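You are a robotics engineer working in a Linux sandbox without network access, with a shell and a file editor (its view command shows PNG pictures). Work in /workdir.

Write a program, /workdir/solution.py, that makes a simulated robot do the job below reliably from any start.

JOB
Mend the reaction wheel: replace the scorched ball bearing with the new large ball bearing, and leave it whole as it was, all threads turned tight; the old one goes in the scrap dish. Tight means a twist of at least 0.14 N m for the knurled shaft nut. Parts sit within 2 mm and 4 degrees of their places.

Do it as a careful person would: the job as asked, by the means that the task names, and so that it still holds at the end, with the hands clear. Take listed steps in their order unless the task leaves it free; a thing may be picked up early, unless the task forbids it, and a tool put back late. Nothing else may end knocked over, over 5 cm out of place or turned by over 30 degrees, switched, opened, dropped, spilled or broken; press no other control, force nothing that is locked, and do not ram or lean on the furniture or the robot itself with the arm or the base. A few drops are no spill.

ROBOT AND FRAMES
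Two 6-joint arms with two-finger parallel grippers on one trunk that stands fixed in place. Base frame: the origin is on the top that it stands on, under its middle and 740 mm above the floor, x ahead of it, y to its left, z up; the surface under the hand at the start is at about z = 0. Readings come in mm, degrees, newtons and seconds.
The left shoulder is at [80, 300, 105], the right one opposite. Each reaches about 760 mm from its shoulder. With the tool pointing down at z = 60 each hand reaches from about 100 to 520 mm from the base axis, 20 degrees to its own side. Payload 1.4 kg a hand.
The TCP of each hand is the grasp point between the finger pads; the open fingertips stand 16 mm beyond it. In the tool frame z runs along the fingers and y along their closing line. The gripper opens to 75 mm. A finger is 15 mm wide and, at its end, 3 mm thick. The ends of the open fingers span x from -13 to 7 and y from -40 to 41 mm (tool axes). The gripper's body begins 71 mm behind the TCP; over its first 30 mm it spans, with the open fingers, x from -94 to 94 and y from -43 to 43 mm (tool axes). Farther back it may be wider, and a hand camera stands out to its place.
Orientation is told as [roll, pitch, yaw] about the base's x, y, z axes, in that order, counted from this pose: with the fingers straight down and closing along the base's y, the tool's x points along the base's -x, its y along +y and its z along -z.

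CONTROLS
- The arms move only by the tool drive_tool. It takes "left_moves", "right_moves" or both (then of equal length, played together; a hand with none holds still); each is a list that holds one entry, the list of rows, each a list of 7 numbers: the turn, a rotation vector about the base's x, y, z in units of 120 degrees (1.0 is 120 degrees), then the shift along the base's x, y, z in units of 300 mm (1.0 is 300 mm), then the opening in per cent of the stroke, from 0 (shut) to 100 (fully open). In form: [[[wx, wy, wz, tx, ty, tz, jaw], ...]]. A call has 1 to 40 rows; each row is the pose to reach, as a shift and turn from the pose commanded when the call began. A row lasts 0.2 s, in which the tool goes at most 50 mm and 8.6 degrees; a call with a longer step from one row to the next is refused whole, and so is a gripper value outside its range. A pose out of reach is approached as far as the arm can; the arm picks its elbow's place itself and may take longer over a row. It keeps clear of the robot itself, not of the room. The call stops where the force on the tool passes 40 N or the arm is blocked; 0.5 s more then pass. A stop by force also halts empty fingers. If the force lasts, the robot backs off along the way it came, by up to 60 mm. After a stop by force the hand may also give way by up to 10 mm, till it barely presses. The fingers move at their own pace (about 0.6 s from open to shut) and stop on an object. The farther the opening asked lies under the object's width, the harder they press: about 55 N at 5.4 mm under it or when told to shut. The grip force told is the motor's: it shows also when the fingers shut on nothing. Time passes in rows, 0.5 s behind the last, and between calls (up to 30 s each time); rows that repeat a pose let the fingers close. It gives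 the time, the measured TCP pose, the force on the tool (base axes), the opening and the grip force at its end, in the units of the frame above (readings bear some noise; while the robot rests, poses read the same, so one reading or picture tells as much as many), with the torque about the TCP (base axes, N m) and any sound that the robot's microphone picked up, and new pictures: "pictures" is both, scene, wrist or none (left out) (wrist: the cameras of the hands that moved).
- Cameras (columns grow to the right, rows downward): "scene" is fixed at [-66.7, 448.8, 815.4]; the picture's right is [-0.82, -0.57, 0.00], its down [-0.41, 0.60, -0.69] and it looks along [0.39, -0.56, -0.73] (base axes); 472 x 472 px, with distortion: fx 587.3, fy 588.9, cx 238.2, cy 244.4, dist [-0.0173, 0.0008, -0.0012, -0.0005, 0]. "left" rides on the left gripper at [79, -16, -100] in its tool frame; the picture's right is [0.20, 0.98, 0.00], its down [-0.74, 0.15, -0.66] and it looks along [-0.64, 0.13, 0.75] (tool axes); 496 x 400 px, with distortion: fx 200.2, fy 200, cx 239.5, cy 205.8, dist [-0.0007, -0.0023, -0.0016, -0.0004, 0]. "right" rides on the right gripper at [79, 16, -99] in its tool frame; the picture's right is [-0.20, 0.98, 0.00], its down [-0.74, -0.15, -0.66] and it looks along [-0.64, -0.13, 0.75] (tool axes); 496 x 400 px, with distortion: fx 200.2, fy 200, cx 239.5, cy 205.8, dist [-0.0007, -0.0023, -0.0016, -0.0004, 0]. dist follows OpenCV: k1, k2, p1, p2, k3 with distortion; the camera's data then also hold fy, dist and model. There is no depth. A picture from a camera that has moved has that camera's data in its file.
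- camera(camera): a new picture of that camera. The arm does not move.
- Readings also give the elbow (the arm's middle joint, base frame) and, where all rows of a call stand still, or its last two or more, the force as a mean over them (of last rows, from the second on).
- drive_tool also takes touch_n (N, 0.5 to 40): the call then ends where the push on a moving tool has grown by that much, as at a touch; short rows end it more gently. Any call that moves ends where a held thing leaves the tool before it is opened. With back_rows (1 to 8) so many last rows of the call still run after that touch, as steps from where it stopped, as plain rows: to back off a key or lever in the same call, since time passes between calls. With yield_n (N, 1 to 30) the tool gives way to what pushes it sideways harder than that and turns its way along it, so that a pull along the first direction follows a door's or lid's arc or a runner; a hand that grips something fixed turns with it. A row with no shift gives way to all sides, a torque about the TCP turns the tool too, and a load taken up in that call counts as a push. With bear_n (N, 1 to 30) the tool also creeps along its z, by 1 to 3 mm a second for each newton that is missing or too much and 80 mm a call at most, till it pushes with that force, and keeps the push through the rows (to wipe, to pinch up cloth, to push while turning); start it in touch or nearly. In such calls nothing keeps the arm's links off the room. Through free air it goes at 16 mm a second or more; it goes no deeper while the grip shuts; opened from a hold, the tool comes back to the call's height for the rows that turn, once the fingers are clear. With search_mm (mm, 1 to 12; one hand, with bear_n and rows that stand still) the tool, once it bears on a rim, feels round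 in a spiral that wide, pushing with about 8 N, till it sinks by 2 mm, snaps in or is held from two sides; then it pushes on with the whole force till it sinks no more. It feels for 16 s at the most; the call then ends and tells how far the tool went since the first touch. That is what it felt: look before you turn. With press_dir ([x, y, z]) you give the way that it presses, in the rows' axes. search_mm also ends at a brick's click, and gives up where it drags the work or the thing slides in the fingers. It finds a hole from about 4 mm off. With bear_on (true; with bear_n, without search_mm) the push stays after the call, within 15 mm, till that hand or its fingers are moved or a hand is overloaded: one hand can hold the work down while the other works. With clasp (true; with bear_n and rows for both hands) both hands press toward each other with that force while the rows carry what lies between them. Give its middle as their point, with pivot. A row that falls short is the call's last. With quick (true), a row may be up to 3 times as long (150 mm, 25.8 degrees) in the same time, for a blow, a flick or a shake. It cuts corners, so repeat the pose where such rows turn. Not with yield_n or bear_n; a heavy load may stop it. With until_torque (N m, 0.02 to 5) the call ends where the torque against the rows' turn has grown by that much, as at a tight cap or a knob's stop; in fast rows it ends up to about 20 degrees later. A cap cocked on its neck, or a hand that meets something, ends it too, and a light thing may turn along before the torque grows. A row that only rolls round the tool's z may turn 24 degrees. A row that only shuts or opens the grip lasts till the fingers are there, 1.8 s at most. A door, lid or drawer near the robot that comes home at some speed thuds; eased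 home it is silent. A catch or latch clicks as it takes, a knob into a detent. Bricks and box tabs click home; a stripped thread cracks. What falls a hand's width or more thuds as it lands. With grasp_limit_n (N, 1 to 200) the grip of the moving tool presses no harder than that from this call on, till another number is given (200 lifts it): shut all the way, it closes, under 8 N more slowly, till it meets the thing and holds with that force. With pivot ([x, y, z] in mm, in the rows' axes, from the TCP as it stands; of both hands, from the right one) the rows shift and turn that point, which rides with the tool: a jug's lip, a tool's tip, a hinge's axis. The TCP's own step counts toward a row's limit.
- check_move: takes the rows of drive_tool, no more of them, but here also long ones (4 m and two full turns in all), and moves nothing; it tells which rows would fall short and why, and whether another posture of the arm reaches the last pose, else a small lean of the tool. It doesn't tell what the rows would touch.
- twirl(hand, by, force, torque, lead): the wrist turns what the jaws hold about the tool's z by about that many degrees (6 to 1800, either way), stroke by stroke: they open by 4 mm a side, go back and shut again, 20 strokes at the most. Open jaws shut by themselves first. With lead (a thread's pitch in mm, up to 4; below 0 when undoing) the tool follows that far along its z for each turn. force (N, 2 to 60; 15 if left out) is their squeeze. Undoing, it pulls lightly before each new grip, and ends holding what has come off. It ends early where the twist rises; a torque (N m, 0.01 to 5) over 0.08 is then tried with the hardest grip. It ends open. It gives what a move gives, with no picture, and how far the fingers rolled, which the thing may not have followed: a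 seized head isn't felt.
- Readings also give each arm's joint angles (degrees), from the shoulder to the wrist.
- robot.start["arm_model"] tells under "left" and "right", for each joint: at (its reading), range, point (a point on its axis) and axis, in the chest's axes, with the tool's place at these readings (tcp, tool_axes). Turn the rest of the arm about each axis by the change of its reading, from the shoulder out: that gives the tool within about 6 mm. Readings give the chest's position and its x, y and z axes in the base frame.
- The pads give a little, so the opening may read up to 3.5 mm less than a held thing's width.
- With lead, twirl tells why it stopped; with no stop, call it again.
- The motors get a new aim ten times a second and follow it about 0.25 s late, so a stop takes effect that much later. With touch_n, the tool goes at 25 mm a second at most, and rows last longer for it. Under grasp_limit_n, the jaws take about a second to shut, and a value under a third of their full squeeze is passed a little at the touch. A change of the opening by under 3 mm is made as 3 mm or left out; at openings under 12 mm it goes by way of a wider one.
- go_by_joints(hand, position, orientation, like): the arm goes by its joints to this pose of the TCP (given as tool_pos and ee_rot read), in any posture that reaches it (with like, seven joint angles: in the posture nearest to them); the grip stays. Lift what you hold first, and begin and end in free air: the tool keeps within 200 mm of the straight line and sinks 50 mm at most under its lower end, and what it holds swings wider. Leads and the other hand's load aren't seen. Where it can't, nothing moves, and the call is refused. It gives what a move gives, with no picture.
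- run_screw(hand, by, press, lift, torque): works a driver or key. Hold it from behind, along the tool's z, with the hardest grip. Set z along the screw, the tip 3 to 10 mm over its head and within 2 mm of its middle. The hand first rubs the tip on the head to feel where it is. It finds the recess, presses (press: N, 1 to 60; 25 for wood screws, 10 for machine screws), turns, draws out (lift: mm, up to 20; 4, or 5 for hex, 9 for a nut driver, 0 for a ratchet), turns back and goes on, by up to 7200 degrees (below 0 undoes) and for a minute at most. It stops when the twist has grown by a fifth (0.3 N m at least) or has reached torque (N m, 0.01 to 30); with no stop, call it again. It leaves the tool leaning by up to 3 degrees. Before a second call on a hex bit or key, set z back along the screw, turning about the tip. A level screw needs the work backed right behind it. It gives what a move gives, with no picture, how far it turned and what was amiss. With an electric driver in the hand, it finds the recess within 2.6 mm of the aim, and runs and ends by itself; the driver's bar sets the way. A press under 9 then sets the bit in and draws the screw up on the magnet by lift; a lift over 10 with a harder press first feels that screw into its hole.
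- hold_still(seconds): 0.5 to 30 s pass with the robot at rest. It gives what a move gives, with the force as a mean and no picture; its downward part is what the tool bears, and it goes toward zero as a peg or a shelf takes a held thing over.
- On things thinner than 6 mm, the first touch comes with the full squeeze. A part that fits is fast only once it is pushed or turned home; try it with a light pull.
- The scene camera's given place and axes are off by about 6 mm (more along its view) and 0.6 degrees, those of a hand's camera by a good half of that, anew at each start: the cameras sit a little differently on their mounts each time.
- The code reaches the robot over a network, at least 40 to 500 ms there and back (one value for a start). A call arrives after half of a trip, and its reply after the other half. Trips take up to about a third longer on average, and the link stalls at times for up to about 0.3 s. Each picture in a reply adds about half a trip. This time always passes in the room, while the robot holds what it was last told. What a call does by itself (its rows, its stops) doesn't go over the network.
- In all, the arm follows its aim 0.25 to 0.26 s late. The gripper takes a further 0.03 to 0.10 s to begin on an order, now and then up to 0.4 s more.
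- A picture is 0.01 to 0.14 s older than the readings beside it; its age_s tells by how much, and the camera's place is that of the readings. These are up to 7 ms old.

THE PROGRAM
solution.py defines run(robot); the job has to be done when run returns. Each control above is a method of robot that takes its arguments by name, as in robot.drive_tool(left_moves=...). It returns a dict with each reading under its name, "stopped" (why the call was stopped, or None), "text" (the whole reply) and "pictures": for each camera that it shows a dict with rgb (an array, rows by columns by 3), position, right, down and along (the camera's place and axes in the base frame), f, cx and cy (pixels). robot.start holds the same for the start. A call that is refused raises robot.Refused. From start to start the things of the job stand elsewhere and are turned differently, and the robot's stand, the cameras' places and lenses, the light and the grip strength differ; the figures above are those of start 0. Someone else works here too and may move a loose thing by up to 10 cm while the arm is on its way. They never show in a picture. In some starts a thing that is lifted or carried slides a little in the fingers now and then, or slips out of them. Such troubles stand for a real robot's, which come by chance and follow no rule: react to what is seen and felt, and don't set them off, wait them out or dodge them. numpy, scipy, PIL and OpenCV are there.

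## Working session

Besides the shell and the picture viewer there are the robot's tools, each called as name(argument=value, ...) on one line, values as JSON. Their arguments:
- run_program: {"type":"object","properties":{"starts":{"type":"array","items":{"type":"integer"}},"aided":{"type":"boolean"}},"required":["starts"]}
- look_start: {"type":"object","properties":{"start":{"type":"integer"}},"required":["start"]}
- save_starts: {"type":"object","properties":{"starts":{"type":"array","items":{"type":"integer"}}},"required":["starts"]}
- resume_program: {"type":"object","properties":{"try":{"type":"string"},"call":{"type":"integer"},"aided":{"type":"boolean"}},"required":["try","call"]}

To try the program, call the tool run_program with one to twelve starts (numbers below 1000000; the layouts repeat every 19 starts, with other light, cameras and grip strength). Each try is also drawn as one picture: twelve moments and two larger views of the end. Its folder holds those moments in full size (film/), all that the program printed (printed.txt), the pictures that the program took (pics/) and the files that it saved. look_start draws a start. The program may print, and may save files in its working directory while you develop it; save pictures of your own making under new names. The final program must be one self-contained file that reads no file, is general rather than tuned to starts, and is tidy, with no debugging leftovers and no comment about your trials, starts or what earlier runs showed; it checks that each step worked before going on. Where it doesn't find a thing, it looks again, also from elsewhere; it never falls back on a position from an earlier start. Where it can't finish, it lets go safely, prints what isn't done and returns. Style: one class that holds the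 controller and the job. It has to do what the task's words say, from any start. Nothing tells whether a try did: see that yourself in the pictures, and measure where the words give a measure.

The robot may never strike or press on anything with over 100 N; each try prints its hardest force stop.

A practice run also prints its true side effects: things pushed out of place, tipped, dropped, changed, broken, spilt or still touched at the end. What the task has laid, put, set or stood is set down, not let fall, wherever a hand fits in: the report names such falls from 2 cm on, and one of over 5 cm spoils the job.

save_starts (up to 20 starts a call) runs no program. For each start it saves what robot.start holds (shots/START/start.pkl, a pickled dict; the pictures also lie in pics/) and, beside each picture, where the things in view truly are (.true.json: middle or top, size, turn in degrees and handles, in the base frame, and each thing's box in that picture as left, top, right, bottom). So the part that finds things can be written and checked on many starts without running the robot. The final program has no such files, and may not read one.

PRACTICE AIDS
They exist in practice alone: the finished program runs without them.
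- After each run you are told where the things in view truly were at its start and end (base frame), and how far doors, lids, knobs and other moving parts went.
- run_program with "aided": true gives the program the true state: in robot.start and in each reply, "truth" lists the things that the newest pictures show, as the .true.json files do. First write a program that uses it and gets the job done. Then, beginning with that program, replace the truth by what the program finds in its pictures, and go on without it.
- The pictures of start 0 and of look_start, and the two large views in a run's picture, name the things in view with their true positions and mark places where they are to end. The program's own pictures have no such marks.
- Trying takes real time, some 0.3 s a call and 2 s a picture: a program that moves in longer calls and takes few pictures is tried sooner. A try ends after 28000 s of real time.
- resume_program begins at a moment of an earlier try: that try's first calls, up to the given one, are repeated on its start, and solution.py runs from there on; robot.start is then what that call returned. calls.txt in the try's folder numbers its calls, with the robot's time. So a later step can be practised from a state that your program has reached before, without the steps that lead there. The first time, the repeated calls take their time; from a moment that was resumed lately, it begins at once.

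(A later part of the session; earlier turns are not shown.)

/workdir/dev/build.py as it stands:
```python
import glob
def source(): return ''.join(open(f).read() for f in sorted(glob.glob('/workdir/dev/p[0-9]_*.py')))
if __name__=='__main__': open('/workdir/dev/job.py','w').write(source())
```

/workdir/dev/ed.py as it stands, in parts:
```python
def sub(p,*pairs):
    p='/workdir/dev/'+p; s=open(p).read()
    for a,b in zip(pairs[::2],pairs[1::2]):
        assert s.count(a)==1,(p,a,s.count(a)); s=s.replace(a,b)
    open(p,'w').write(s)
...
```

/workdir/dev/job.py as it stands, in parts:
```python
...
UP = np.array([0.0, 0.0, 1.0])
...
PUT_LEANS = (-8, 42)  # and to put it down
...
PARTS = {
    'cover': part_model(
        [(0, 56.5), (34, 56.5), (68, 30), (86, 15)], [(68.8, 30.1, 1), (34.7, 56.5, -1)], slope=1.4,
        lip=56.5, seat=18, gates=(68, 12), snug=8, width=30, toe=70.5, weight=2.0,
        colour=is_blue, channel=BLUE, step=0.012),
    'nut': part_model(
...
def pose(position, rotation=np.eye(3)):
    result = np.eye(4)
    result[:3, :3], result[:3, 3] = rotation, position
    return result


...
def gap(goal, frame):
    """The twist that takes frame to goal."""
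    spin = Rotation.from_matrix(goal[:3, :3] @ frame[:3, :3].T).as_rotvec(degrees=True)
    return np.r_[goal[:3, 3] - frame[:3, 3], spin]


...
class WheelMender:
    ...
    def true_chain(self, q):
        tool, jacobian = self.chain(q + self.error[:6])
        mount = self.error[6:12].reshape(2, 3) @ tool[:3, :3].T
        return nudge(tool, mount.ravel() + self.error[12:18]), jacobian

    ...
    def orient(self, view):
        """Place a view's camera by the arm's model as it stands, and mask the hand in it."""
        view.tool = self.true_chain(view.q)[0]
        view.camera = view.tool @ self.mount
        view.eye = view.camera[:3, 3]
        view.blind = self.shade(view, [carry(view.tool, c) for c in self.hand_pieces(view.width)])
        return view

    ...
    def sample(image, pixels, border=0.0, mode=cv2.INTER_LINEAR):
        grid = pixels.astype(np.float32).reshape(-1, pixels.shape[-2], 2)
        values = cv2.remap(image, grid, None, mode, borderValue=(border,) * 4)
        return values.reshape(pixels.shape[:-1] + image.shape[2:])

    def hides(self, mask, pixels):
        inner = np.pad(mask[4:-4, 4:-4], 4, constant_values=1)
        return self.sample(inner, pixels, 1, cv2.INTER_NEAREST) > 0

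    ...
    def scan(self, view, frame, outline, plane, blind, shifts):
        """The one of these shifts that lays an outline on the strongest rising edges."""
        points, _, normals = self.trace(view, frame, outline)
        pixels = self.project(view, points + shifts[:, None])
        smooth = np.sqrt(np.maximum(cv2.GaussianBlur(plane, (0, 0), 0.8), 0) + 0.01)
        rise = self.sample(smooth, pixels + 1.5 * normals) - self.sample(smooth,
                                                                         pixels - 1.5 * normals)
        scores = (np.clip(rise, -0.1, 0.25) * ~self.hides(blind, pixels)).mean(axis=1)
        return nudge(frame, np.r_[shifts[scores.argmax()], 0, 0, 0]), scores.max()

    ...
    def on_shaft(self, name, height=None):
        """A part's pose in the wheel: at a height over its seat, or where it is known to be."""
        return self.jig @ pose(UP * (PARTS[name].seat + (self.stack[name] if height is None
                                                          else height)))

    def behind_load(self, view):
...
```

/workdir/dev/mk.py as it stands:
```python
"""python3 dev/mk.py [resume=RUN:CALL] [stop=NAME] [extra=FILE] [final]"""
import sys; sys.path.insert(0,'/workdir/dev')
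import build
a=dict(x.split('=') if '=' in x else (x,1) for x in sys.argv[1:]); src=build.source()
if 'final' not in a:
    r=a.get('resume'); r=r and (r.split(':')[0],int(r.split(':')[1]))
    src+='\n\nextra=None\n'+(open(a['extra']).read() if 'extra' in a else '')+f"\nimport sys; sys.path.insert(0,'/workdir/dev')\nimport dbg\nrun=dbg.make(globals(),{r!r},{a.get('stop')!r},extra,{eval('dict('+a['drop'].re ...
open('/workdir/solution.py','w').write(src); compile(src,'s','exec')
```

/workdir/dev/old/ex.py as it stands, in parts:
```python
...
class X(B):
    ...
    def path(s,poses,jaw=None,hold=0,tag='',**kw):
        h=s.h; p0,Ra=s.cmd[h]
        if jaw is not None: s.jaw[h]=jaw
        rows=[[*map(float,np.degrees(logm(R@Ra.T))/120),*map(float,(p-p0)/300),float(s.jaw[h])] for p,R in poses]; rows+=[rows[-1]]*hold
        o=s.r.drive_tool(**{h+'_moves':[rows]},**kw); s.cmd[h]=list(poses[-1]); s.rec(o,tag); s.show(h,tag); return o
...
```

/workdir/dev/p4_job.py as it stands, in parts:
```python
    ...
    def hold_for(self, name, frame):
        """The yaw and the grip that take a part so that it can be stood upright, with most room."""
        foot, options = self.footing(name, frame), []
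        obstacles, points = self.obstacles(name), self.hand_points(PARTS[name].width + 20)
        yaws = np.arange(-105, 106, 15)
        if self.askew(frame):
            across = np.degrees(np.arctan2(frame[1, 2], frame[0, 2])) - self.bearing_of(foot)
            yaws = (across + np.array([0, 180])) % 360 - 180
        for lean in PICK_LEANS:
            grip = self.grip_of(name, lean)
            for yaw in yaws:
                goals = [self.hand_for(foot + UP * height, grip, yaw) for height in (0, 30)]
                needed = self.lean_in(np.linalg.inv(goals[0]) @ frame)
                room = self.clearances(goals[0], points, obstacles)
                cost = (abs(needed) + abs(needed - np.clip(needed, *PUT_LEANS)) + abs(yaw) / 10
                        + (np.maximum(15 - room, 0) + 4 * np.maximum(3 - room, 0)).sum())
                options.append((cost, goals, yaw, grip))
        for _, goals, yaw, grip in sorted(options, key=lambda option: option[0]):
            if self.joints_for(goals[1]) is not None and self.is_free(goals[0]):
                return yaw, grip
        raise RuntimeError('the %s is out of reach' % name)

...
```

```bash
cd /workdir/dev; cat dbg.py; python3 mk.py final; awk 'length>100{print FILENAME": "FNR": "length": "$0}' p*_*.py; wc -l ../solution.py
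```

```text
"""development wrapper: logging, checkpoints, resuming"""
import sys,pickle,types,os,traceback,copy,json
import numpy as np
np.set_printoptions(precision=2,suppress=True,linewidth=220)
def f(a,n=1): return '['+' '.join(f'{x:.{n}f}' for x in np.ravel(a))+']'
NAMES={'cover':'wheel cover','nut':'knurled shaft nut','flywheel':'flywheel','small bearing':'small ball bearing','old bearing':'scorched ball bearing','new bearing':'large ball bearing','dish':'scrap dish'}
def make(G,resume=None,stop=None,extra=None,DROP=None):
    W=G['WheelMender']; gap=G['gap']
    class Dev(W):
        n=0
        def __init__(s,robot):
            s.views=[]; s.true={}
            if resume:
                s.__dict__.update(pickle.load(open(f'/workdir/runs/{resume[0]}/ck_{resume[1]}.pkl','rb'))); s.robot=robot; s.now['pictures']={}
            else: W.__init__(s,robot); s.note_true(robot.start)
        def note_true(s,o):
            for t in o.get('truth',[]) or []:
                if 'centre' in t: s.true[t['name']]=t
        opening=False; dropped=0; rng=None
        def drive(s,aims,*a,**k):
            h=s.held
            if DROP and h and h.name not in s.stack and s.jaw==0 and s.dropped<DROP.get('max',4):
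                if s.rng is None: s.rng=np.random.default_rng(int(abs(s.robot.start['left_tool_pos'][2])*1000+abs(s.robot.start['right_tool_pos'][0])*10+s.robot.start['pictures']['scene']['rgb'].sum()%9973 if 'scene' in s.robot.start.get('pictures',{}) else 0)+DROP.get('salt',0))
                if not hasattr(h,'fuse'): h.fuse=int(s.rng.integers(2,DROP.get('rows',36))) if s.rng.random()<DROP.get(h.name.split()[0],0) else 10**9
                if h.fuse<min(len(aims),38):
                    s.opening=True; s.dropped+=1; h.fuse,n=10**9,h.fuse
                    k.pop('pictures',None); W.drive(s,(aims+aims[-1:]*2)[:n+2],*a,**k); s.opening=False
                    print('## drop',h.name,'at',f(s.rel(s.tool@h.pose),0),'call',s.n)
                    s.call('hold_still',seconds=0.5)
                    return W.drive(s,[s.aim]*4)
                h.fuse-=len(aims)
            return W.drive(s,aims,*a,**k)
        def inspect(s,name,point):
            n=s.n; r=W.inspect(s,name,point); t=s.true.get(NAMES[name]); o=s.true.get('wheel0'); T=s.places.get(name)
            est='-' if T is None else f(G['carry'](T,[0,0,G['PARTS'][name].top/2])-s.jig[:3,3],0)+' tilt %.0f'%G['angle'](T[:3,2],G['UP'])
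            print('## inspect',name,f'{n}-{s.n}','at',f((point-s.jig[:3,3])[:2],0),'est',est,'true',t and o and f(np.array(t['centre'])-[*o['centre'][:2],0],0)+' tilt %.0f'%t['tilt']); return r
        def hold_for(s,name,T):
            y,g=W.hold_for(s,name,T); print(('## ' if abs(s.lean_in(g))>1 else '   ')+'hold',name,'yaw %.0f lean %.0f'%(y,s.lean_in(g))); return y,g
        def call(s,control,**k):
            if s.opening and control=='drive_tool':
                for row in k[s.hand+'_moves'][0][-2:]: row[6]=(G['PARTS'][s.held.name].width+5)/.75
            o=W.call(s,control,**k); s.n+=1; s.note_true(o)
            ex=[l for l in o['text'].split('\n') if not l.startswith(('left_','right_','clock','chest','left joints','right joints','truth','{','picture','every row','left hand would','right hand would'))and l.strip()]
            ex=[l[:160] for l in ex if 'png' not in l]
            if ex or o['stopped']: print('   !!',s.n,o['stopped'],ex)
            return o
        def rel(s,T): return (np.linalg.inv(s.jig)@T)[:3,3]
        def go(s,*goals,**k):
            mot=lambda T:s.solve(T,s.q,s.chain)[0]
            a0=mot(s.aim); m0=mot(s.read_pose(s.hand)); q0=s.q; t0=s.now['clock']; b0,l0=s.bias.copy(),s.lag.copy()
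            r=W.go(s,*goals,**k); o=s.now
            open('joints.txt','a').write(json.dumps(dict(n=s.n,dt=o['clock']-t0,a0=list(a0),m0=list(m0),a1=list(mot(s.aim)),m1=list(mot(s.read_pose(s.hand))),want=list(s.solve(goals[-1],s.q)[0]),q0=list(q0),q1=list(s.q),free=k.get('free',True),force=s.force[2],bias=list(b0),lag=list(l0),ok=bool(r)))+'\n')
            print(f" {s.n} t{o['clock']:.0f} go",f(s.rel(goals[-1])),'miss',f(gap(goals[-1],s.tool)),'F',f(o[s.hand+'_contact_force']),'Tz %.2f w %.1f'%(o[s.hand+'_ft_torque'][2],s.width),{a:b for a,b in k.items() if a in('push','jaw')} or '')
            return r
        def set_jaw(s,w,**k):
            T=s.tool; r=W.set_jaw(s,w,**k); print(f" {s.n} jaw",w,'->',s.width,s.now[s.hand+'_grip_force'],'moved',f(gap(s.tool,T))); return r
        def register(s,v,*a):
            T=np.linalg.inv(s.jig)@s.true_chain(v.q)[0]; r=W.register(s,v,*a)
            print('     reg',r,f(gap(np.linalg.inv(s.jig)@v.tool,T),2) if r else '')
            d=copy.copy(v); d.image=v.image.astype(np.float16); d.held=copy.deepcopy(v.held); d.jig=s.jig; d.n=s.n; d.mount=s.mount.copy(); d.true=copy.deepcopy(s.true); d.stack=dict(s.stack); s.views.append(d)
            return r
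        def fit_part(s,v,name,T,*a,**k):
            r=W.fit_part(s,v,name,T,*a,**k); z=r.pose[:3,2]
            if a[0]==(5,6,10): return r
            print('     fit',name,r.count,'%.2f'%r.share,'at',f(s.rel(r.pose),2),'tilt',f(np.degrees(z[:2])),'moved',f(gap(r.pose,T)[:5]),'sd',f(np.sqrt(np.diag(r.doubt))[:5],2)); return r
        def nut_height(s,v,g):
            r=W.nut_height(s,v,g); print('     nut height',r and round(r,2),'guess %.2f'%g); return r
        def shaft_height(s,v,n):
            r=W.shaft_height(s,v,n); print('     shaft height',n,r and round(r,2)); return r
        def see_dish(s,v):
            r=W.see_dish(s,v); print('     dish',r and (r.count,round(r.share,2),f(s.rel(r.pose)),round(gap(r.pose,np.eye(4))[5]))); return r
        def recover(s,n):
            s.check('recover'); W.recover(s,n); s.check('recovered')
        def truths(s):
            o=s.true.get('wheel0') or s.true.get('wheel cover')
            if o:
                s.true.setdefault('wheel0',o)
                print('   TRUTH',' | '.join(f"{n[:9]} {f(np.array(t['centre'][:2])-o['centre'][:2],0)} z{t['foot_top_z'][0]:.0f} tilt{t['tilt']}" for n,t in s.true.items() if n[:4] not in('leaf','whee','meta','wris') or n=='wheel cover'))
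        def check(s,name):
            d={k:v for k,v in s.__dict__.items() if k not in('robot','views')}; d['now']={k:v for k,v in s.now.items() if k!='pictures'}
            pickle.dump(d,open(f'ck_{s.n}.pkl','wb')); print(f"== {name}: checkpoint {s.n} t={s.now['clock']:.0f} bias",f(s.bias,2),'lag',f(s.lag,2),'err',f(s.error[:6]),'jig',f(s.error[18:]),{k:f(s.rel(v)[:2],0) for k,v in s.places.items()}); s.truths()
        def steps(s):
            out=[]; on=not resume; 
            def wrap(i,name,fn):
                def g():
                    s.stage=i; s.check(name); fn()
                return name,g
            for i,(name,fn) in enumerate(W.steps(s)):
                if name==stop: break
                if not resume or i>=s.stage: out.append(wrap(i,name,fn))
            s.last_stage=i+(name!=stop)
            return out
    def run(robot):
        out=sys.stdout; sys.stdout=open('log.txt','w')
        try: run2(robot)
        finally:
            sys.stdout.close(); sys.stdout=out; L=open('log.txt').read().split('\n')
            keep=[]
            for i,l in enumerate(L):
                if l.startswith(('Trying','Stopped','The ','Traceback','##')) or 'Error' in l: keep.append(l[:200])
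                if l.startswith('== recover:') and not DROP: keep+=[l[:36],L[i+1][:260]]
            print('\n'.join(keep[:40]+[l[:260] for l in L[-2:-1]]))
    def run2(robot):
        m=Dev(robot)
        try:
            if extra is None or not getattr(extra,'only',0): m.work(); m.stage=m.last_stage
            if extra: m.check('extra'); extra(m)
            m.check('end')
        except Exception: traceback.print_exc(file=sys.stdout); m.check('failed')
        finally: pickle.dump(m.views,open('views.pkl','wb'))
    return run
p0_head.py: 79: 101:         [(0, 14), (14, 14)], [(14, 4.4, 1), (14, 14, 1)], under=[(14, 4.4, 1), (12, 14, 1)], lip=8.1,
p1_arm.py: 14: 101:         self.stack = dict.fromkeys(['old bearing', 'flywheel', 'small bearing', 'nut', 'cover'], 0.0)
p1_arm.py: 133: 101:             trouble = reply['stopped'] or next((key for key in reply if 'out of reach' in key), None)
p3_hand.py: 32: 102:         """A pose of the hand, tipped about a point and shifted outward no more than the arm needs."""
p4_job.py: 237: 102:         # Each excess is weighed: tight room, the arm's reach, the mast, the leaflet, the dish's side.
1653 ../solution.py
```

```bash
cd /workdir; for r in 028_start9 028_start7 028_start11 027_start12 027_start1; do echo "--- $r"; grep -n -B3 -A3 "torque grew" runs/$r/log.txt | cut -c1-170 | tail -14; done
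```

```text
--- 028_start9
385-     reg True [-0.00 0.24 -0.13 0.04 -0.05 0.27]
386-     nut height -0.15 guess 0.03
387- 209 jaw 0 -> 26.8 38.2 moved [-0.3 0.5 -0.5 -0.1 -0.1 0.3]
388:   !! 210 stopped in row 19 (left hand): the torque grew by the amount asked; the commanded pose is now the measured one ['stopped in row 19 (left hand): the torque g
389- 211 t427 go [-0.4 0.1 84.0] miss [-0.5 0.7 -0.0 -0.1 -0.0 -39.7] F [0.7 -1.0 0.0] Tz 0.00 w 26.2 
390:   !! 212 stopped in row 5 (left hand): the torque grew by the amount asked; the commanded pose is now the measured one ['stopped in row 5 (left hand): the torque gre
391- 213 t430 go [-0.4 -0.0 84.0] miss [-0.2 0.7 -0.1 -0.2 -0.1 -18.6] F [0.1 0.2 -0.3] Tz 0.00 w 26.2 
392- 214 jaw 44 -> 44.2 0.0 moved [0.2 0.1 -0.0 0.1 -0.0 0.0]
393-   !! 215 None ['taken']
--- 028_start7
355-     reg True [-0.28 0.20 0.12 -0.02 0.02 -0.27]
356-     nut height 0.31 guess 0.35
357- 186 jaw 0 -> 26.6 41.0 moved [0.5 -1.0 -0.0 -0.1 -0.1 0.1]
358:   !! 187 stopped in row 19 (left hand): the torque grew by the amount asked; the commanded pose is now the measured one ['stopped in row 19 (left hand): the torque g
359- 188 t413 go [1.0 0.9 83.4] miss [3.6 1.2 -0.1 -0.3 0.2 -136.8] F [0.1 0.7 0.4] Tz 0.00 w 26.6 
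360:   !! 189 stopped in row 4 (left hand): the torque grew by the amount asked; the commanded pose is now the measured one ['stopped in row 4 (left hand): the torque gre
361- 190 t416 go [-1.2 0.5 83.4] miss [1.6 0.7 -0.2 -0.2 -0.1 -19.2] F [0.1 1.4 0.2] Tz 0.12 w 26.5 
362- 191 jaw 44 -> 43.6 0.0 moved [0.0 -0.0 -0.0 0.0 0.0 0.0]
363-   !! 192 None ['taken']
--- 028_start11
404-     reg True [-0.19 -0.46 -0.08 0.02 -0.02 -0.08]
405-     nut height 0.23 guess 0.31
406- 207 jaw 0 -> 26.9 40.4 moved [0.0 -0.4 -0.1 -0.1 -0.3 0.4]
407:   !! 208 stopped in row 23 (left hand): the torque grew by the amount asked; the commanded pose is now the measured one ['stopped in row 23 (left hand): the torque g
408- 209 t450 go [0.5 1.6 84.1] miss [3.3 2.8 -0.4 -1.0 0.1 -99.2] F [0.8 -0.4 -0.1] Tz -0.08 w 26.2 
409:   !! 210 stopped in row 5 (left hand): the torque grew by the amount asked; the commanded pose is now the measured one ['stopped in row 5 (left hand): the torque gre
410- 211 t453 go [-1.4 0.8 84.1] miss [1.4 2.0 -0.3 -0.7 -0.4 -19.0] F [-0.3 -0.8 0.0] Tz -0.07 w 26.2 
411- 212 jaw 44 -> 44.4 0.1 moved [0.0 0.0 0.0 0.0 0.0 0.0]
412-   !! 213 None ['taken']
--- 027_start12
400-     reg True [-0.06 0.01 0.21 0.03 -0.03 -0.13]
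401-     nut height 0.46 guess 0.42
402- 203 jaw 0 -> 26.9 38.4 moved [0.2 -0.8 -0.8 0.1 0.2 -0.0]
403:   !! 204 stopped in row 21 (left hand): the torque grew by the amount asked; the commanded pose is now the measured one ['stopped in row 21 (left hand): the torque g
404- 205 t413 go [1.1 0.8 82.9] miss [2.9 1.1 -0.6 -1.3 -0.1 -152.9] F [0.7 0.4 -0.3] Tz -0.09 w 26.9 
405:   !! 206 stopped in row 4 (left hand): the torque grew by the amount asked; the commanded pose is now the measured one ['stopped in row 4 (left hand): the torque gre
406- 207 t416 go [-1.3 0.2 82.9] miss [0.5 0.4 -0.5 -0.3 -0.8 -19.3] F [0.2 0.0 -0.8] Tz 0.04 w 26.9 
407- 208 jaw 44 -> 43.9 0.1 moved [-0.1 0.1 0.0 0.0 0.0 0.0]
408-   !! 209 None ['taken']
--- 027_start1
338-     reg True [0.40 0.24 -0.00 0.06 -0.05 0.10]
339-     nut height 0.47 guess 0.67
340- 184 jaw 0 -> 26.8 38.3 moved [0.0 0.1 -0.5 -0.2 -0.1 0.4]
341:   !! 185 stopped in row 23 (left hand): the torque grew by the amount asked; the commanded pose is now the measured one ['stopped in row 23 (left hand): the torque g
342- 186 t398 go [0.2 -0.2 83.9] miss [-0.4 0.2 -0.3 -0.1 0.6 -140.7] F [0.8 -0.3 1.0] Tz -0.09 w 26.2 
343:   !! 187 stopped in row 5 (left hand): the torque grew by the amount asked; the commanded pose is now the measured one ['stopped in row 5 (left hand): the torque gre
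344- 188 t400 go [0.1 0.3 83.9] miss [-0.1 0.9 -0.3 -0.6 -0.0 -19.2] F [0.3 1.3 0.5] Tz 0.03 w 26.2 
345- 189 jaw 44 -> 44.2 0.0 moved [0.2 0.1 0.0 0.1 -0.1 0.0]
346-   !! 190 None ['taken']
```

```bash
cd /workdir/dev; cat ed.py; mkdir -p bak6; cp p*_*.py bak6/; python3 - <<'E'
import ast,re
src=open('/workdir/solution.py').read()
t=ast.parse(src)
names=[n.name for n in ast.walk(t) if isinstance(n,ast.FunctionDef)]
names+=[x.id for n in t.body if isinstance(n,ast.Assign) for x in n.targets if isinstance(x,ast.Name)]
for n in names:
    if len(re.findall(r'\b'+n+r'\b',src))<2: print('unused',n)
stores={n.attr for n in ast.walk(t) if isinstance(n,ast.Attribute) and isinstance(n.ctx,ast.Store)}
loads={n.attr for n in ast.walk(t) if isinstance(n,ast.Attribute) and isinstance(n.ctx,ast.Load)}
print('attrs never read',stores-loads)
for fn in [n for n in ast.walk(t) if isinstance(n,ast.FunctionDef)]:
    st={n.id for n in ast.walk(fn) if isinstance(n,ast.Name) and isinstance(n.ctx,ast.Store)}|{a.arg for a in fn.args.args}
    ld={n.id for n in ast.walk(fn) if isinstance(n,ast.Name) and isinstance(n.ctx,ast.Load)}
    if st-ld-{'_'}: print(fn.name,st-ld-{'_'})
print(re.findall(r'.*registered.*',src))
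E
```

```text
def sub(p,*pairs):
    p='/workdir/dev/'+p; s=open(p).read()
    for a,b in zip(pairs[::2],pairs[1::2]):
        assert s.count(a)==1,(p,a,s.count(a)); s=s.replace(a,b)
    open(p,'w').write(s)
def cut(p,start,end,new):
    p='/workdir/dev/'+p; s=open(p).read(); assert s.count(start)==1,(start,s.count(start))
    a=s.index(start); b=s.index(end,a+1) if end else len(s); open(p,'w').write(s[:a]+new+s[b:])
unused run
unused __init__
attrs never read set()
is_blue {'g'}
is_dark_spot {'r', 'b'}
goal_in {'view'}
['        view.registered = found.count >= 30 and found.share > 0.45', '        if view.registered:', '        return view.registered']
```

```bash
cd /workdir/dev; python3 - <<'E'
from ed import *
sub('p0_head.py',
"""        [(0, 14), (14, 14)], [(14, 4.4, 1), (14, 14, 1)], under=[(14, 4.4, 1), (12, 14, 1)], lip=8.1,
        seat=65, gates=(13.5,), snug=7, width=28, toe=2.5, weight=0.5,""",
"""        [(0, 14), (14, 14)], [(14, 4.4, 1), (14, 14, 1)], under=[(14, 4.4, 1), (12, 14, 1)],
        lip=8.1, seat=65, gates=(13.5,), snug=7, width=28, toe=2.5, weight=0.5,""")
sub('p1_arm.py',
"""        self.stack = dict.fromkeys(['old bearing', 'flywheel', 'small bearing', 'nut', 'cover'], 0.0)
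""",
"""        # The parts that are in the wheel, each with its height over its seat.
        self.stack = {name: 0.0 for name in PARTS if name != 'new bearing'}
""",
"""            trouble = reply['stopped'] or next((key for key in reply if 'out of reach' in key), None)
""",
"""            trouble = reply['stopped'] or ', '.join(key for key in reply if 'out of reach' in key)
""")
sub('p2_eye.py',
"""        view.registered = found.count >= 30 and found.share > 0.45
        if view.registered:
            before = slope @ self.doubt @ slope.T
            gain = self.doubt @ slope.T @ np.linalg.inv(before)
            seen = np.linalg.inv(view.tool) @ found.pose
            for _ in range(3):
                self.error += gain @ gap(self.true_chain(view.q)[0] @ seen, self.jig)
            self.doubt += gain @ (found.doubt - before) @ gain.T
            self.orient(view)
        return view.registered
""",
"""        if found.count < 30 or found.share <= 0.45:
            return False
        before = slope @ self.doubt @ slope.T
        gain = self.doubt @ slope.T @ np.linalg.inv(before)
        seen = np.linalg.inv(view.tool) @ found.pose
        for _ in range(3):
            self.error += gain @ gap(self.true_chain(view.q)[0] @ seen, self.jig)
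        self.doubt += gain @ (found.doubt - before) @ gain.T
        self.orient(view)
        return True
""",
"""        rise = self.sample(smooth, pixels + 1.5 * normals) - self.sample(smooth,
                                                                         pixels - 1.5 * normals)
        scores = (np.clip(rise, -0.1, 0.25) * ~self.hides(blind, pixels)).mean(axis=1)
""",
"""        low, high = (self.sample(smooth, pixels + step * normals) for step in (-1.5, 1.5))
        scores = (np.clip(high - low, -0.1, 0.25) * ~self.hides(blind, pixels)).mean(axis=1)
""",
"""        return self.jig @ pose(UP * (PARTS[name].seat + (self.stack[name] if height is None
                                                          else height)))
""",
"""        height = self.stack[name] if height is None else height
        return self.jig @ pose(UP * (PARTS[name].seat + height))
""")
sub('p3_hand.py',
'''"""A pose of the hand, tipped about a point and shifted outward no more than the arm needs."""''',
'''"""A pose of the hand, tipped about a point and shifted outward as far as the arm needs."""''')
sub('p4_job.py',
"# Each excess is weighed: tight room, the arm's reach, the mast, the leaflet, the dish's side.",
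"# Weighed are: tight room, the arm's reach, the mast, the leaflet and the dish's side.")
E
grep -n "registered" *.py | grep -v "^p\|final_020\|job.py" | head; grep -n "def steps" -A16 p5_back.py p9_main.py p4_job.py | head -30
```

```text
p9_main.py:39:    def steps(self):
p9_main.py-40-        plan = [('take the cover off', self.park, 'cover'),
p9_main.py-41-                ('take the nut off', self.park, 'nut'),
p9_main.py-42-                ('take the flywheel off', self.park, 'flywheel'),
p9_main.py-43-                ('scrap the old bearing', self.scrap, 'old bearing'),
p9_main.py-44-                ('fit the new bearing', self.press_on, 'new bearing'),
p9_main.py-45-                ('fit the flywheel', self.press_on, 'flywheel'),
p9_main.py-46-                ('fit the small bearing', self.see_to, 'small bearing'),
p9_main.py-47-                ('tighten the nut', self.screw_on, 'nut'),
p9_main.py-48-                ('fit the cover', self.press_on, 'cover')]
p9_main.py-49-        return [('find the things', self.survey)] + [
p9_main.py-50-            (text, partial(self.persist, action, name)) for text, action, name in plan]
p9_main.py-51-
p9_main.py-52-    def work(self):
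p9_main.py-53-        steps = self.steps()
p9_main.py-54-        try:
p9_main.py-55-            while steps:
```

```bash
cd /workdir/dev; python3 - <<'E'
from ed import *
sub('p9_main.py',
"""                ('fit the cover', self.press_on, 'cover')]
""",
"""                ('fit the cover', self.press_on, 'cover'),
                ('see that the old bearing is still in the dish', self.scrap, 'old bearing')]
""")
E
python3 mk.py final; awk 'length>100{print FILENAME": "FNR": "length": "$0}' ../solution.py; python3 -c "
import sys; sys.path.insert(0,'/workdir'); import solution; print('ok')"; cp ../solution.py final_029.py
```

```text
ok
```

run_program(starts=[200,201,202,203,204,205,206,207,208,209,210,211])

```text
start 200: the program ran to its end; ended at 521 s after 213 calls; force stops 0; side effects: none; picture: runs/029_start200/film.png
truly, at the start (base frame, mm): large ball bearing middle [194.0, -114.0, 5.0], turned 148.0 degrees; wheel cover middle [270.0, 30.0, 61.0], turned -90.0 degrees; scrap dish middle [292.0, -178.0, 11.0], turned -87.0 degrees; leaflet middle [556.0, 86.0, 133.0], turned -85.0 degrees
truly, at the end (base frame, mm): wheel cover middle [270.0, 30.0, 61.0], turned -89.0 degrees; scorched ball bearing middle [294.0, -182.0, 9.0], turned -100.0 degrees; scrap dish inside top [290.0, -179.0, 4.0], turned -87.0 degrees; scrap dish middle [290.0, -179.0, 11.0], turned -87.0 degrees; metal wrist band middle [197.0, -770.0, 30.0], turned -90.0 degrees; leaflet middle [556.0, 86.0, 133.0], turned -85.0 degrees
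The wheel is mended.

start 201: the program ran to its end; ended at 584 s after 265 calls; force stops 1, the hardest at 42 N; side effects: none; picture: runs/029_start201/film.png
truly, at the start (base frame, mm): large ball bearing middle [73.0, 106.0, 5.0], turned 106.0 degrees; wheel cover middle [270.0, 180.0, 61.0], turned -90.0 degrees; scrap dish inside top [247.0, -61.0, 4.0], turned -8.0 degrees; leaflet middle [555.0, 79.0, 133.0], turned -95.0 degrees; scrap dish middle [247.0, -61.0, 11.0], turned -8.0 degrees
truly, at the end (base frame, mm): wheel cover middle [270.0, 180.0, 61.0], turned -86.0 degrees; scorched ball bearing middle [245.0, -64.0, 9.0], turned -123.0 degrees; scrap dish inside top [245.0, -62.0, 4.0], turned -8.0 degrees; scrap dish middle [245.0, -62.0, 11.0], turned -8.0 degrees; metal wrist band middle [197.0, -620.0, 30.0], turned -90.0 degrees; wrist band tester test button middle [347.0, -735.0, 83.0], slid to -0.0 (shut 0.0, open 5.0); metal wrist band middle [197.0, -762.0, 30.0], turned -60.0 degrees; leaflet middle [555.0, 79.0, 133.0], turned -95.0 degrees
truly, parts that move: wrist band tester test button slides from 0 (shut) to 5 (open) mm: -0 at the start, -0 to -0 on the way, -0 at the end
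Trying again, as the new bearing is not home.
Trying again, as the cover slipped out of the fingers.
The wheel is mended.

start 202: the program ran to its end; ended at 463 s after 226 calls; force stops 0; side effects: none; picture: runs/029_start202/film.png
truly, at the start (base frame, mm): large ball bearing middle [78.0, -52.0, 5.0], turned -161.0 degrees; wheel cover middle [220.0, 130.0, 61.0], turned -90.0 degrees; scrap dish middle [270.0, -160.0, 11.0], turned -90.0 degrees; leaflet middle [489.0, 147.0, 133.0], turned -82.0 degrees
truly, at the end (base frame, mm): wheel cover middle [220.0, 130.0, 61.0], turned -87.0 degrees; scorched ball bearing middle [271.0, -161.0, 9.0], turned -112.0 degrees; scrap dish inside top [270.0, -160.0, 4.0], turned -90.0 degrees; scrap dish middle [270.0, -160.0, 11.0], turned -90.0 degrees; metal wrist band middle [147.0, -670.0, 30.0], turned -90.0 degrees; wrist band tester test button middle [297.0, -785.0, 83.0], slid to -0.0 (shut 0.0, open 5.0); leaflet middle [489.0, 147.0, 133.0], turned -82.0 degrees; metal wrist band middle [147.0, -812.0, 30.0], turned -60.0 degrees
truly, parts that move: wrist band tester test button slides from 0 (shut) to 5 (open) mm: -0 at the start, -0 to -0 on the way, -0 at the end
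Trying again, as the old bearing slipped out of the fingers.
The wheel is mended.

start 203: the program ran to its end; ended at 482 s after 227 calls; force stops 0; side effects: none; picture: runs/029_start203/film.png
truly, at the start (base frame, mm): large ball bearing middle [89.0, -87.0, 5.0], turned -97.0 degrees; wheel cover middle [270.0, 80.0, 61.0], turned -90.0 degrees; scrap dish inside top [320.0, -210.0, 4.0], turned -90.0 degrees; scrap dish middle [320.0, -210.0, 11.0], turned -90.0 degrees; leaflet middle [476.0, 170.0, 133.0], turned -92.0 degrees
truly, at the end (base frame, mm): wheel cover middle [270.0, 80.0, 61.0], turned -89.0 degrees; scorched ball bearing middle [319.0, -212.0, 9.0], turned -108.0 degrees; scrap dish inside top [320.0, -210.0, 4.0], turned -90.0 degrees; scrap dish middle [320.0, -210.0, 11.0], turned -90.0 degrees; metal wrist band middle [197.0, -720.0, 30.0], turned -90.0 degrees; wrist band tester test button middle [347.0, -835.0, 83.0], slid to -0.0 (shut 0.0, open 5.0); leaflet middle [476.0, 170.0, 133.0], turned -92.0 degrees; metal wrist band middle [197.0, -862.0, 30.0], turned -60.0 degrees
truly, parts that move: wrist band tester test button slides from 0 (shut) to 5 (open) mm: -0 at the start, -0 to -0 on the way, -0 at the end
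The wheel is mended.

start 204: the program ran to its end; ended at 488 s after 213 calls; force stops 0; side effects: none; picture: runs/029_start204/film.png
truly, at the start (base frame, mm): large ball bearing middle [86.0, 70.0, 5.0], turned 171.0 degrees; wheel cover middle [220.0, 130.0, 61.0], turned -90.0 degrees; scrap dish inside top [257.0, -41.0, 4.0], turned -104.0 degrees; leaflet middle [438.0, 131.0, 133.0], turned -93.0 degrees; scrap dish middle [257.0, -41.0, 11.0], turned -104.0 degrees
truly, at the end (base frame, mm): wheel cover middle [220.0, 130.0, 61.0], turned -90.0 degrees; scorched ball bearing middle [257.0, -41.0, 9.0], turned -104.0 degrees; scrap dish inside top [257.0, -41.0, 4.0], turned -104.0 degrees; scrap dish middle [257.0, -41.0, 11.0], turned -104.0 degrees; leaflet middle [438.0, 131.0, 133.0], turned -93.0 degrees; metal wrist band middle [147.0, -670.0, 30.0], turned -90.0 degrees; metal wrist band middle [147.0, -812.0, 30.0], turned -60.0 degrees
truly, parts that move: wrist band tester test button slides from 0 (shut) to 5 (open) mm: -0 at the start, -0 to -0 on the way, -0 at the end
The wheel is mended.

start 205: the program ran to its end; ended at 417 s after 211 calls; force stops 0; side effects: none; picture: runs/029_start205/film.png
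truly, at the start (base frame, mm): large ball bearing middle [326.0, -56.0, 5.0], turned -127.0 degrees; wheel cover middle [270.0, 80.0, 61.0], turned -90.0 degrees; scrap dish inside top [173.0, -166.0, 4.0], turned 121.0 degrees; leaflet middle [562.0, 165.0, 133.0], turned -87.0 degrees; scrap dish middle [173.0, -166.0, 11.0], turned 121.0 degrees
truly, at the end (base frame, mm): wheel cover middle [270.0, 80.0, 61.0], turned -89.0 degrees; scorched ball bearing middle [174.0, -165.0, 9.0], turned -118.0 degrees; scrap dish inside top [172.0, -166.0, 4.0], turned 121.0 degrees; scrap dish middle [172.0, -166.0, 11.0], turned 121.0 degrees; metal wrist band middle [197.0, -720.0, 30.0], turned -90.0 degrees; wrist band tester test button middle [347.0, -835.0, 83.0], slid to -0.0 (shut 0.0, open 5.0); metal wrist band middle [197.0, -862.0, 30.0], turned -60.0 degrees
truly, parts that move: wrist band tester test button slides from 0 (shut) to 5 (open) mm: -0 at the start, -0 to -0 on the way, -0 at the end
The wheel is mended.

start 206: the program ran to its end; ended at 502 s after 228 calls; force stops 1, the hardest at 42 N; side effects: none; picture: runs/029_start206/film.png
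truly, at the start (base frame, mm): large ball bearing middle [128.0, 80.0, 5.0], turned 132.0 degrees; wheel cover middle [270.0, 80.0, 61.0], turned -90.0 degrees; scrap dish inside top [291.0, -94.0, 4.0], turned 104.0 degrees; scrap dish middle [291.0, -94.0, 11.0], turned 104.0 degrees; leaflet middle [519.0, -31.0, 133.0], turned -99.0 degrees
truly, at the end (base frame, mm): wheel cover middle [270.0, 80.0, 61.0], turned -89.0 degrees; scorched ball bearing middle [291.0, -96.0, 9.0], turned -105.0 degrees; scrap dish inside top [291.0, -94.0, 4.0], turned 104.0 degrees; scrap dish middle [291.0, -94.0, 11.0], turned 104.0 degrees; leaflet middle [519.0, -31.0, 133.0], turned -99.0 degrees; metal wrist band middle [197.0, -720.0, 30.0], turned -90.0 degrees; wrist band tester test button middle [347.0, -835.0, 83.0], slid to -0.0 (shut 0.0, open 5.0); metal wrist band middle [197.0, -862.0, 30.0], turned -60.0 degrees
truly, parts that move: wrist band tester test button slides from 0 (shut) to 5 (open) mm: -0 at the start, -0 to -0 on the way, -0 at the end
The wheel is mended.

start 207: the program ran to its end; ended at 470 s after 213 calls; force stops 0; side effects: none; picture: runs/029_start207/film.png
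truly, at the start (base frame, mm): large ball bearing middle [129.0, 48.0, 5.0], turned 164.0 degrees; wheel cover middle [270.0, 80.0, 61.0], turned -90.0 degrees; scrap dish inside top [298.0, -102.0, 4.0], turned 81.0 degrees; scrap dish middle [298.0, -102.0, 11.0], turned 81.0 degrees; leaflet middle [550.0, 29.0, 133.0], turned -103.0 degrees
truly, at the end (base frame, mm): wheel cover middle [270.0, 80.0, 61.0], turned -90.0 degrees; scorched ball bearing middle [297.0, -101.0, 9.0], turned -103.0 degrees; scrap dish inside top [298.0, -102.0, 4.0], turned 82.0 degrees; scrap dish middle [298.0, -102.0, 11.0], turned 82.0 degrees; leaflet middle [550.0, 29.0, 133.0], turned -103.0 degrees; metal wrist band middle [197.0, -720.0, 30.0], turned -90.0 degrees; wrist band tester test button middle [347.0, -835.0, 83.0], slid to -0.0 (shut 0.0, open 5.0); metal wrist band middle [197.0, -862.0, 30.0], turned -60.0 degrees
truly, parts that move: wrist band tester test button slides from 0 (shut) to 5 (open) mm: -0 at the start, -0 to -0 on the way, -0 at the end
The wheel is mended.

start 208: the program ran to its end; ended at 532 s after 228 calls; force stops 0; side effects: none; picture: runs/029_start208/film.png
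truly, at the start (base frame, mm): large ball bearing middle [126.0, 196.0, 5.0], turned -130.0 degrees; wheel cover middle [270.0, 180.0, 61.0], turned -90.0 degrees; scrap dish inside top [276.0, -7.0, 4.0], turned 2.0 degrees; leaflet middle [512.0, 130.0, 133.0], turned -78.0 degrees; scrap dish middle [276.0, -7.0, 11.0], turned 2.0 degrees
truly, at the end (base frame, mm): wheel cover middle [270.0, 180.0, 61.0], turned -106.0 degrees; scorched ball bearing middle [275.0, -7.0, 9.0], turned -117.0 degrees; scrap dish inside top [276.0, -7.0, 4.0], turned 2.0 degrees; scrap dish middle [276.0, -7.0, 11.0], turned 2.0 degrees; metal wrist band middle [197.0, -620.0, 30.0], turned -90.0 degrees; leaflet middle [512.0, 130.0, 133.0], turned -78.0 degrees; wrist band tester test button middle [347.0, -735.0, 83.0], slid to -0.0 (shut 0.0, open 5.0); metal wrist band middle [197.0, -762.0, 30.0], turned -60.0 degrees
truly, parts that move: wrist band tester test button slides from 0 (shut) to 5 (open) mm: -0 at the start, -0 to -0 on the way, -0 at the end
The wheel is mended.

start 209: the program ran to its end; ended at 502 s after 225 calls; force stops 0; side effects: none; picture: runs/029_start209/film.png
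truly, at the start (base frame, mm): large ball bearing middle [182.0, -40.0, 5.0], turned 69.0 degrees; wheel cover middle [270.0, 80.0, 61.0], turned -90.0 degrees; scrap dish inside top [320.0, -210.0, 4.0], turned -90.0 degrees; scrap dish middle [320.0, -210.0, 11.0], turned -90.0 degrees; leaflet middle [584.0, -38.0, 133.0], turned -91.0 degrees
truly, at the end (base frame, mm): wheel cover middle [270.0, 80.0, 61.0], turned -89.0 degrees; scorched ball bearing middle [314.0, -210.0, 9.0], turned -107.0 degrees; scrap dish inside top [320.0, -210.0, 4.0], turned -90.0 degrees; scrap dish middle [320.0, -210.0, 11.0], turned -90.0 degrees; metal wrist band middle [197.0, -720.0, 30.0], turned -90.0 degrees; leaflet middle [584.0, -38.0, 133.0], turned -91.0 degrees; wrist band tester test button middle [347.0, -835.0, 83.0], slid to -0.0 (shut 0.0, open 5.0); metal wrist band middle [197.0, -862.0, 30.0], turned -60.0 degrees
truly, parts that move: wrist band tester test button slides from 0 (shut) to 5 (open) mm: -0 at the start, -0 to -0 on the way, -0 at the end
Trying again, as the nut slipped out of the fingers.
The wheel is mended.

start 210: the program ran to its end; ended at 444 s after 216 calls; force stops 0; side effects: none; picture: runs/029_start210/film.png
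truly, at the start (base frame, mm): large ball bearing middle [108.0, -43.0, 5.0], turned 98.0 degrees; wheel cover middle [170.0, 80.0, 61.0], turned -90.0 degrees; scrap dish inside top [220.0, -210.0, 4.0], turned -90.0 degrees; scrap dish middle [220.0, -210.0, 11.0], turned -90.0 degrees; leaflet middle [474.0, -15.0, 133.0], turned -78.0 degrees
truly, at the end (base frame, mm): wheel cover middle [170.0, 80.0, 61.0], turned -110.0 degrees; scorched ball bearing middle [220.0, -210.0, 9.0], turned -95.0 degrees; scrap dish inside top [220.0, -210.0, 4.0], turned -90.0 degrees; scrap dish middle [220.0, -210.0, 11.0], turned -90.0 degrees; leaflet middle [474.0, -15.0, 133.0], turned -78.0 degrees; metal wrist band middle [97.0, -720.0, 30.0], turned -90.0 degrees
truly, parts that move: wrist band tester test button slides from 0 (shut) to 5 (open) mm: -0 at the start, -0 to -0 on the way, -0 at the end
The wheel is mended.

start 211: the program ran to its end; ended at 607 s after 261 calls; force stops 0; side effects: none; picture: runs/029_start211/film.png
truly, at the start (base frame, mm): large ball bearing middle [137.0, -141.0, 5.0], turned -111.0 degrees; wheel cover middle [220.0, 30.0, 61.0], turned -90.0 degrees; scrap dish inside top [270.0, -260.0, 4.0], turned -90.0 degrees; scrap dish middle [270.0, -260.0, 11.0], turned -90.0 degrees; leaflet middle [510.0, -56.0, 133.0], turned -74.0 degrees
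truly, at the end (base frame, mm): wheel cover middle [220.0, 30.0, 61.0], turned -91.0 degrees; scorched ball bearing middle [270.0, -263.0, 9.0], turned -102.0 degrees; scrap dish inside top [270.0, -260.0, 4.0], turned -90.0 degrees; scrap dish middle [270.0, -260.0, 11.0], turned -90.0 degrees; leaflet middle [510.0, -56.0, 133.0], turned -74.0 degrees; metal wrist band middle [147.0, -770.0, 30.0], turned -90.0 degrees
truly, parts that move: wrist band tester test button slides from 0 (shut) to 5 (open) mm: -0 at the start, -0 to -0 on the way, -0 at the end
Trying again, as the nut slipped out of the fingers.
The wheel is mended.
```

```bash
cd /workdir; for s in 201 206; do echo "== $s"; grep -n -v "drive_tool$" runs/029_start$s/calls.txt | tr '\n' ';' | cut -c1-1500; echo; done; ls runs/029_start206 runs/029_start206/pics | head -30
```

```text
== 201
12:12 33.7 s check_move;55:55 153.4 s check_move;68:68 176.8 s check_move;88:88 219.6 s check_move;112:112 257.8 s hold_still;136:136 293.3 s check_move;162:162 341.1 s check_move;221:221 501.6 s hold_still;223:223 505.2 s hold_still;225:225 506.9 s camera;227:227 509.9 s check_move;234:234 521.8 s hold_still;238:238 528.4 s check_move;240:240 532.9 s check_move;242:242 537.6 s check_move;244:244 543.1 s check_move;

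== 206
14:14 33.3 s check_move;62:62 156.7 s check_move;78:78 181.9 s check_move;96:96 220.9 s check_move;121:121 259.7 s check_move;140:140 294.1 s hold_still;145:145 302.4 s check_move;198:198 452.5 s hold_still;200:200 455.6 s hold_still;202:202 457.1 s camera;204:204 459.9 s check_move;

runs/029_start206:
calls.txt
film
film.png
pics
printed.txt
solution.py

runs/029_start206/pics:
000_left.json
000_left.png
000_right.json
000_right.png
000_scene.json
000_scene.png
002_left.json
002_left.png
004_left.json
004_left.png
005_left.json
005_left.png
006_left.json
006_left.png
008_left.json
008_left.png
009_left.json
009_left.png
011_left.json
011_left.png
012_left.json
```

View /workdir/runs/029_start201/film.png

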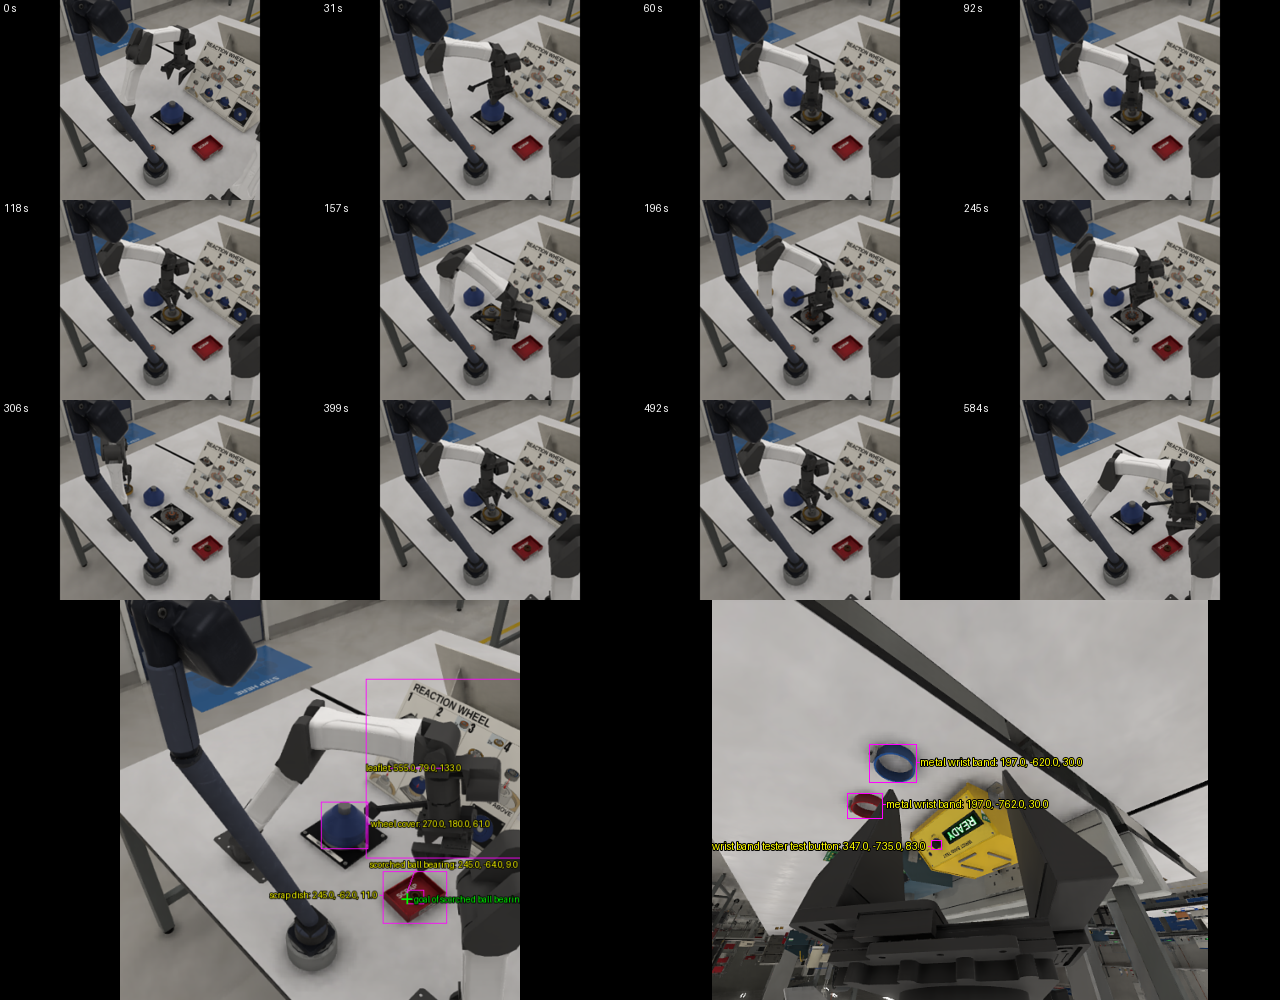

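```bash
cd /workdir/dev; python3 - <<'E'
from ed import *
sub('p4_job.py',
"""        yaws = np.arange(-105, 106, 15)
""",
"""        yaws = np.arange(-105, 106, 15)
        keep_turn = 1.5 if name == 'cover' else 0.1  # the cover goes back on as it was
""",
"""                cost = (abs(needed) + abs(needed - np.clip(needed, *PUT_LEANS)) + abs(yaw) / 10
                        + (np.maximum(15 - room, 0) + 4 * np.maximum(3 - room, 0)).sum())
""",
"""                cost = (abs(needed) + abs(needed - np.clip(needed, *PUT_LEANS))
                        + keep_turn * abs(yaw)
                        + (np.maximum(15 - room, 0) + 4 * np.maximum(3 - room, 0)).sum())
""")
E
python3 mk.py
```

```text
(no output)
```

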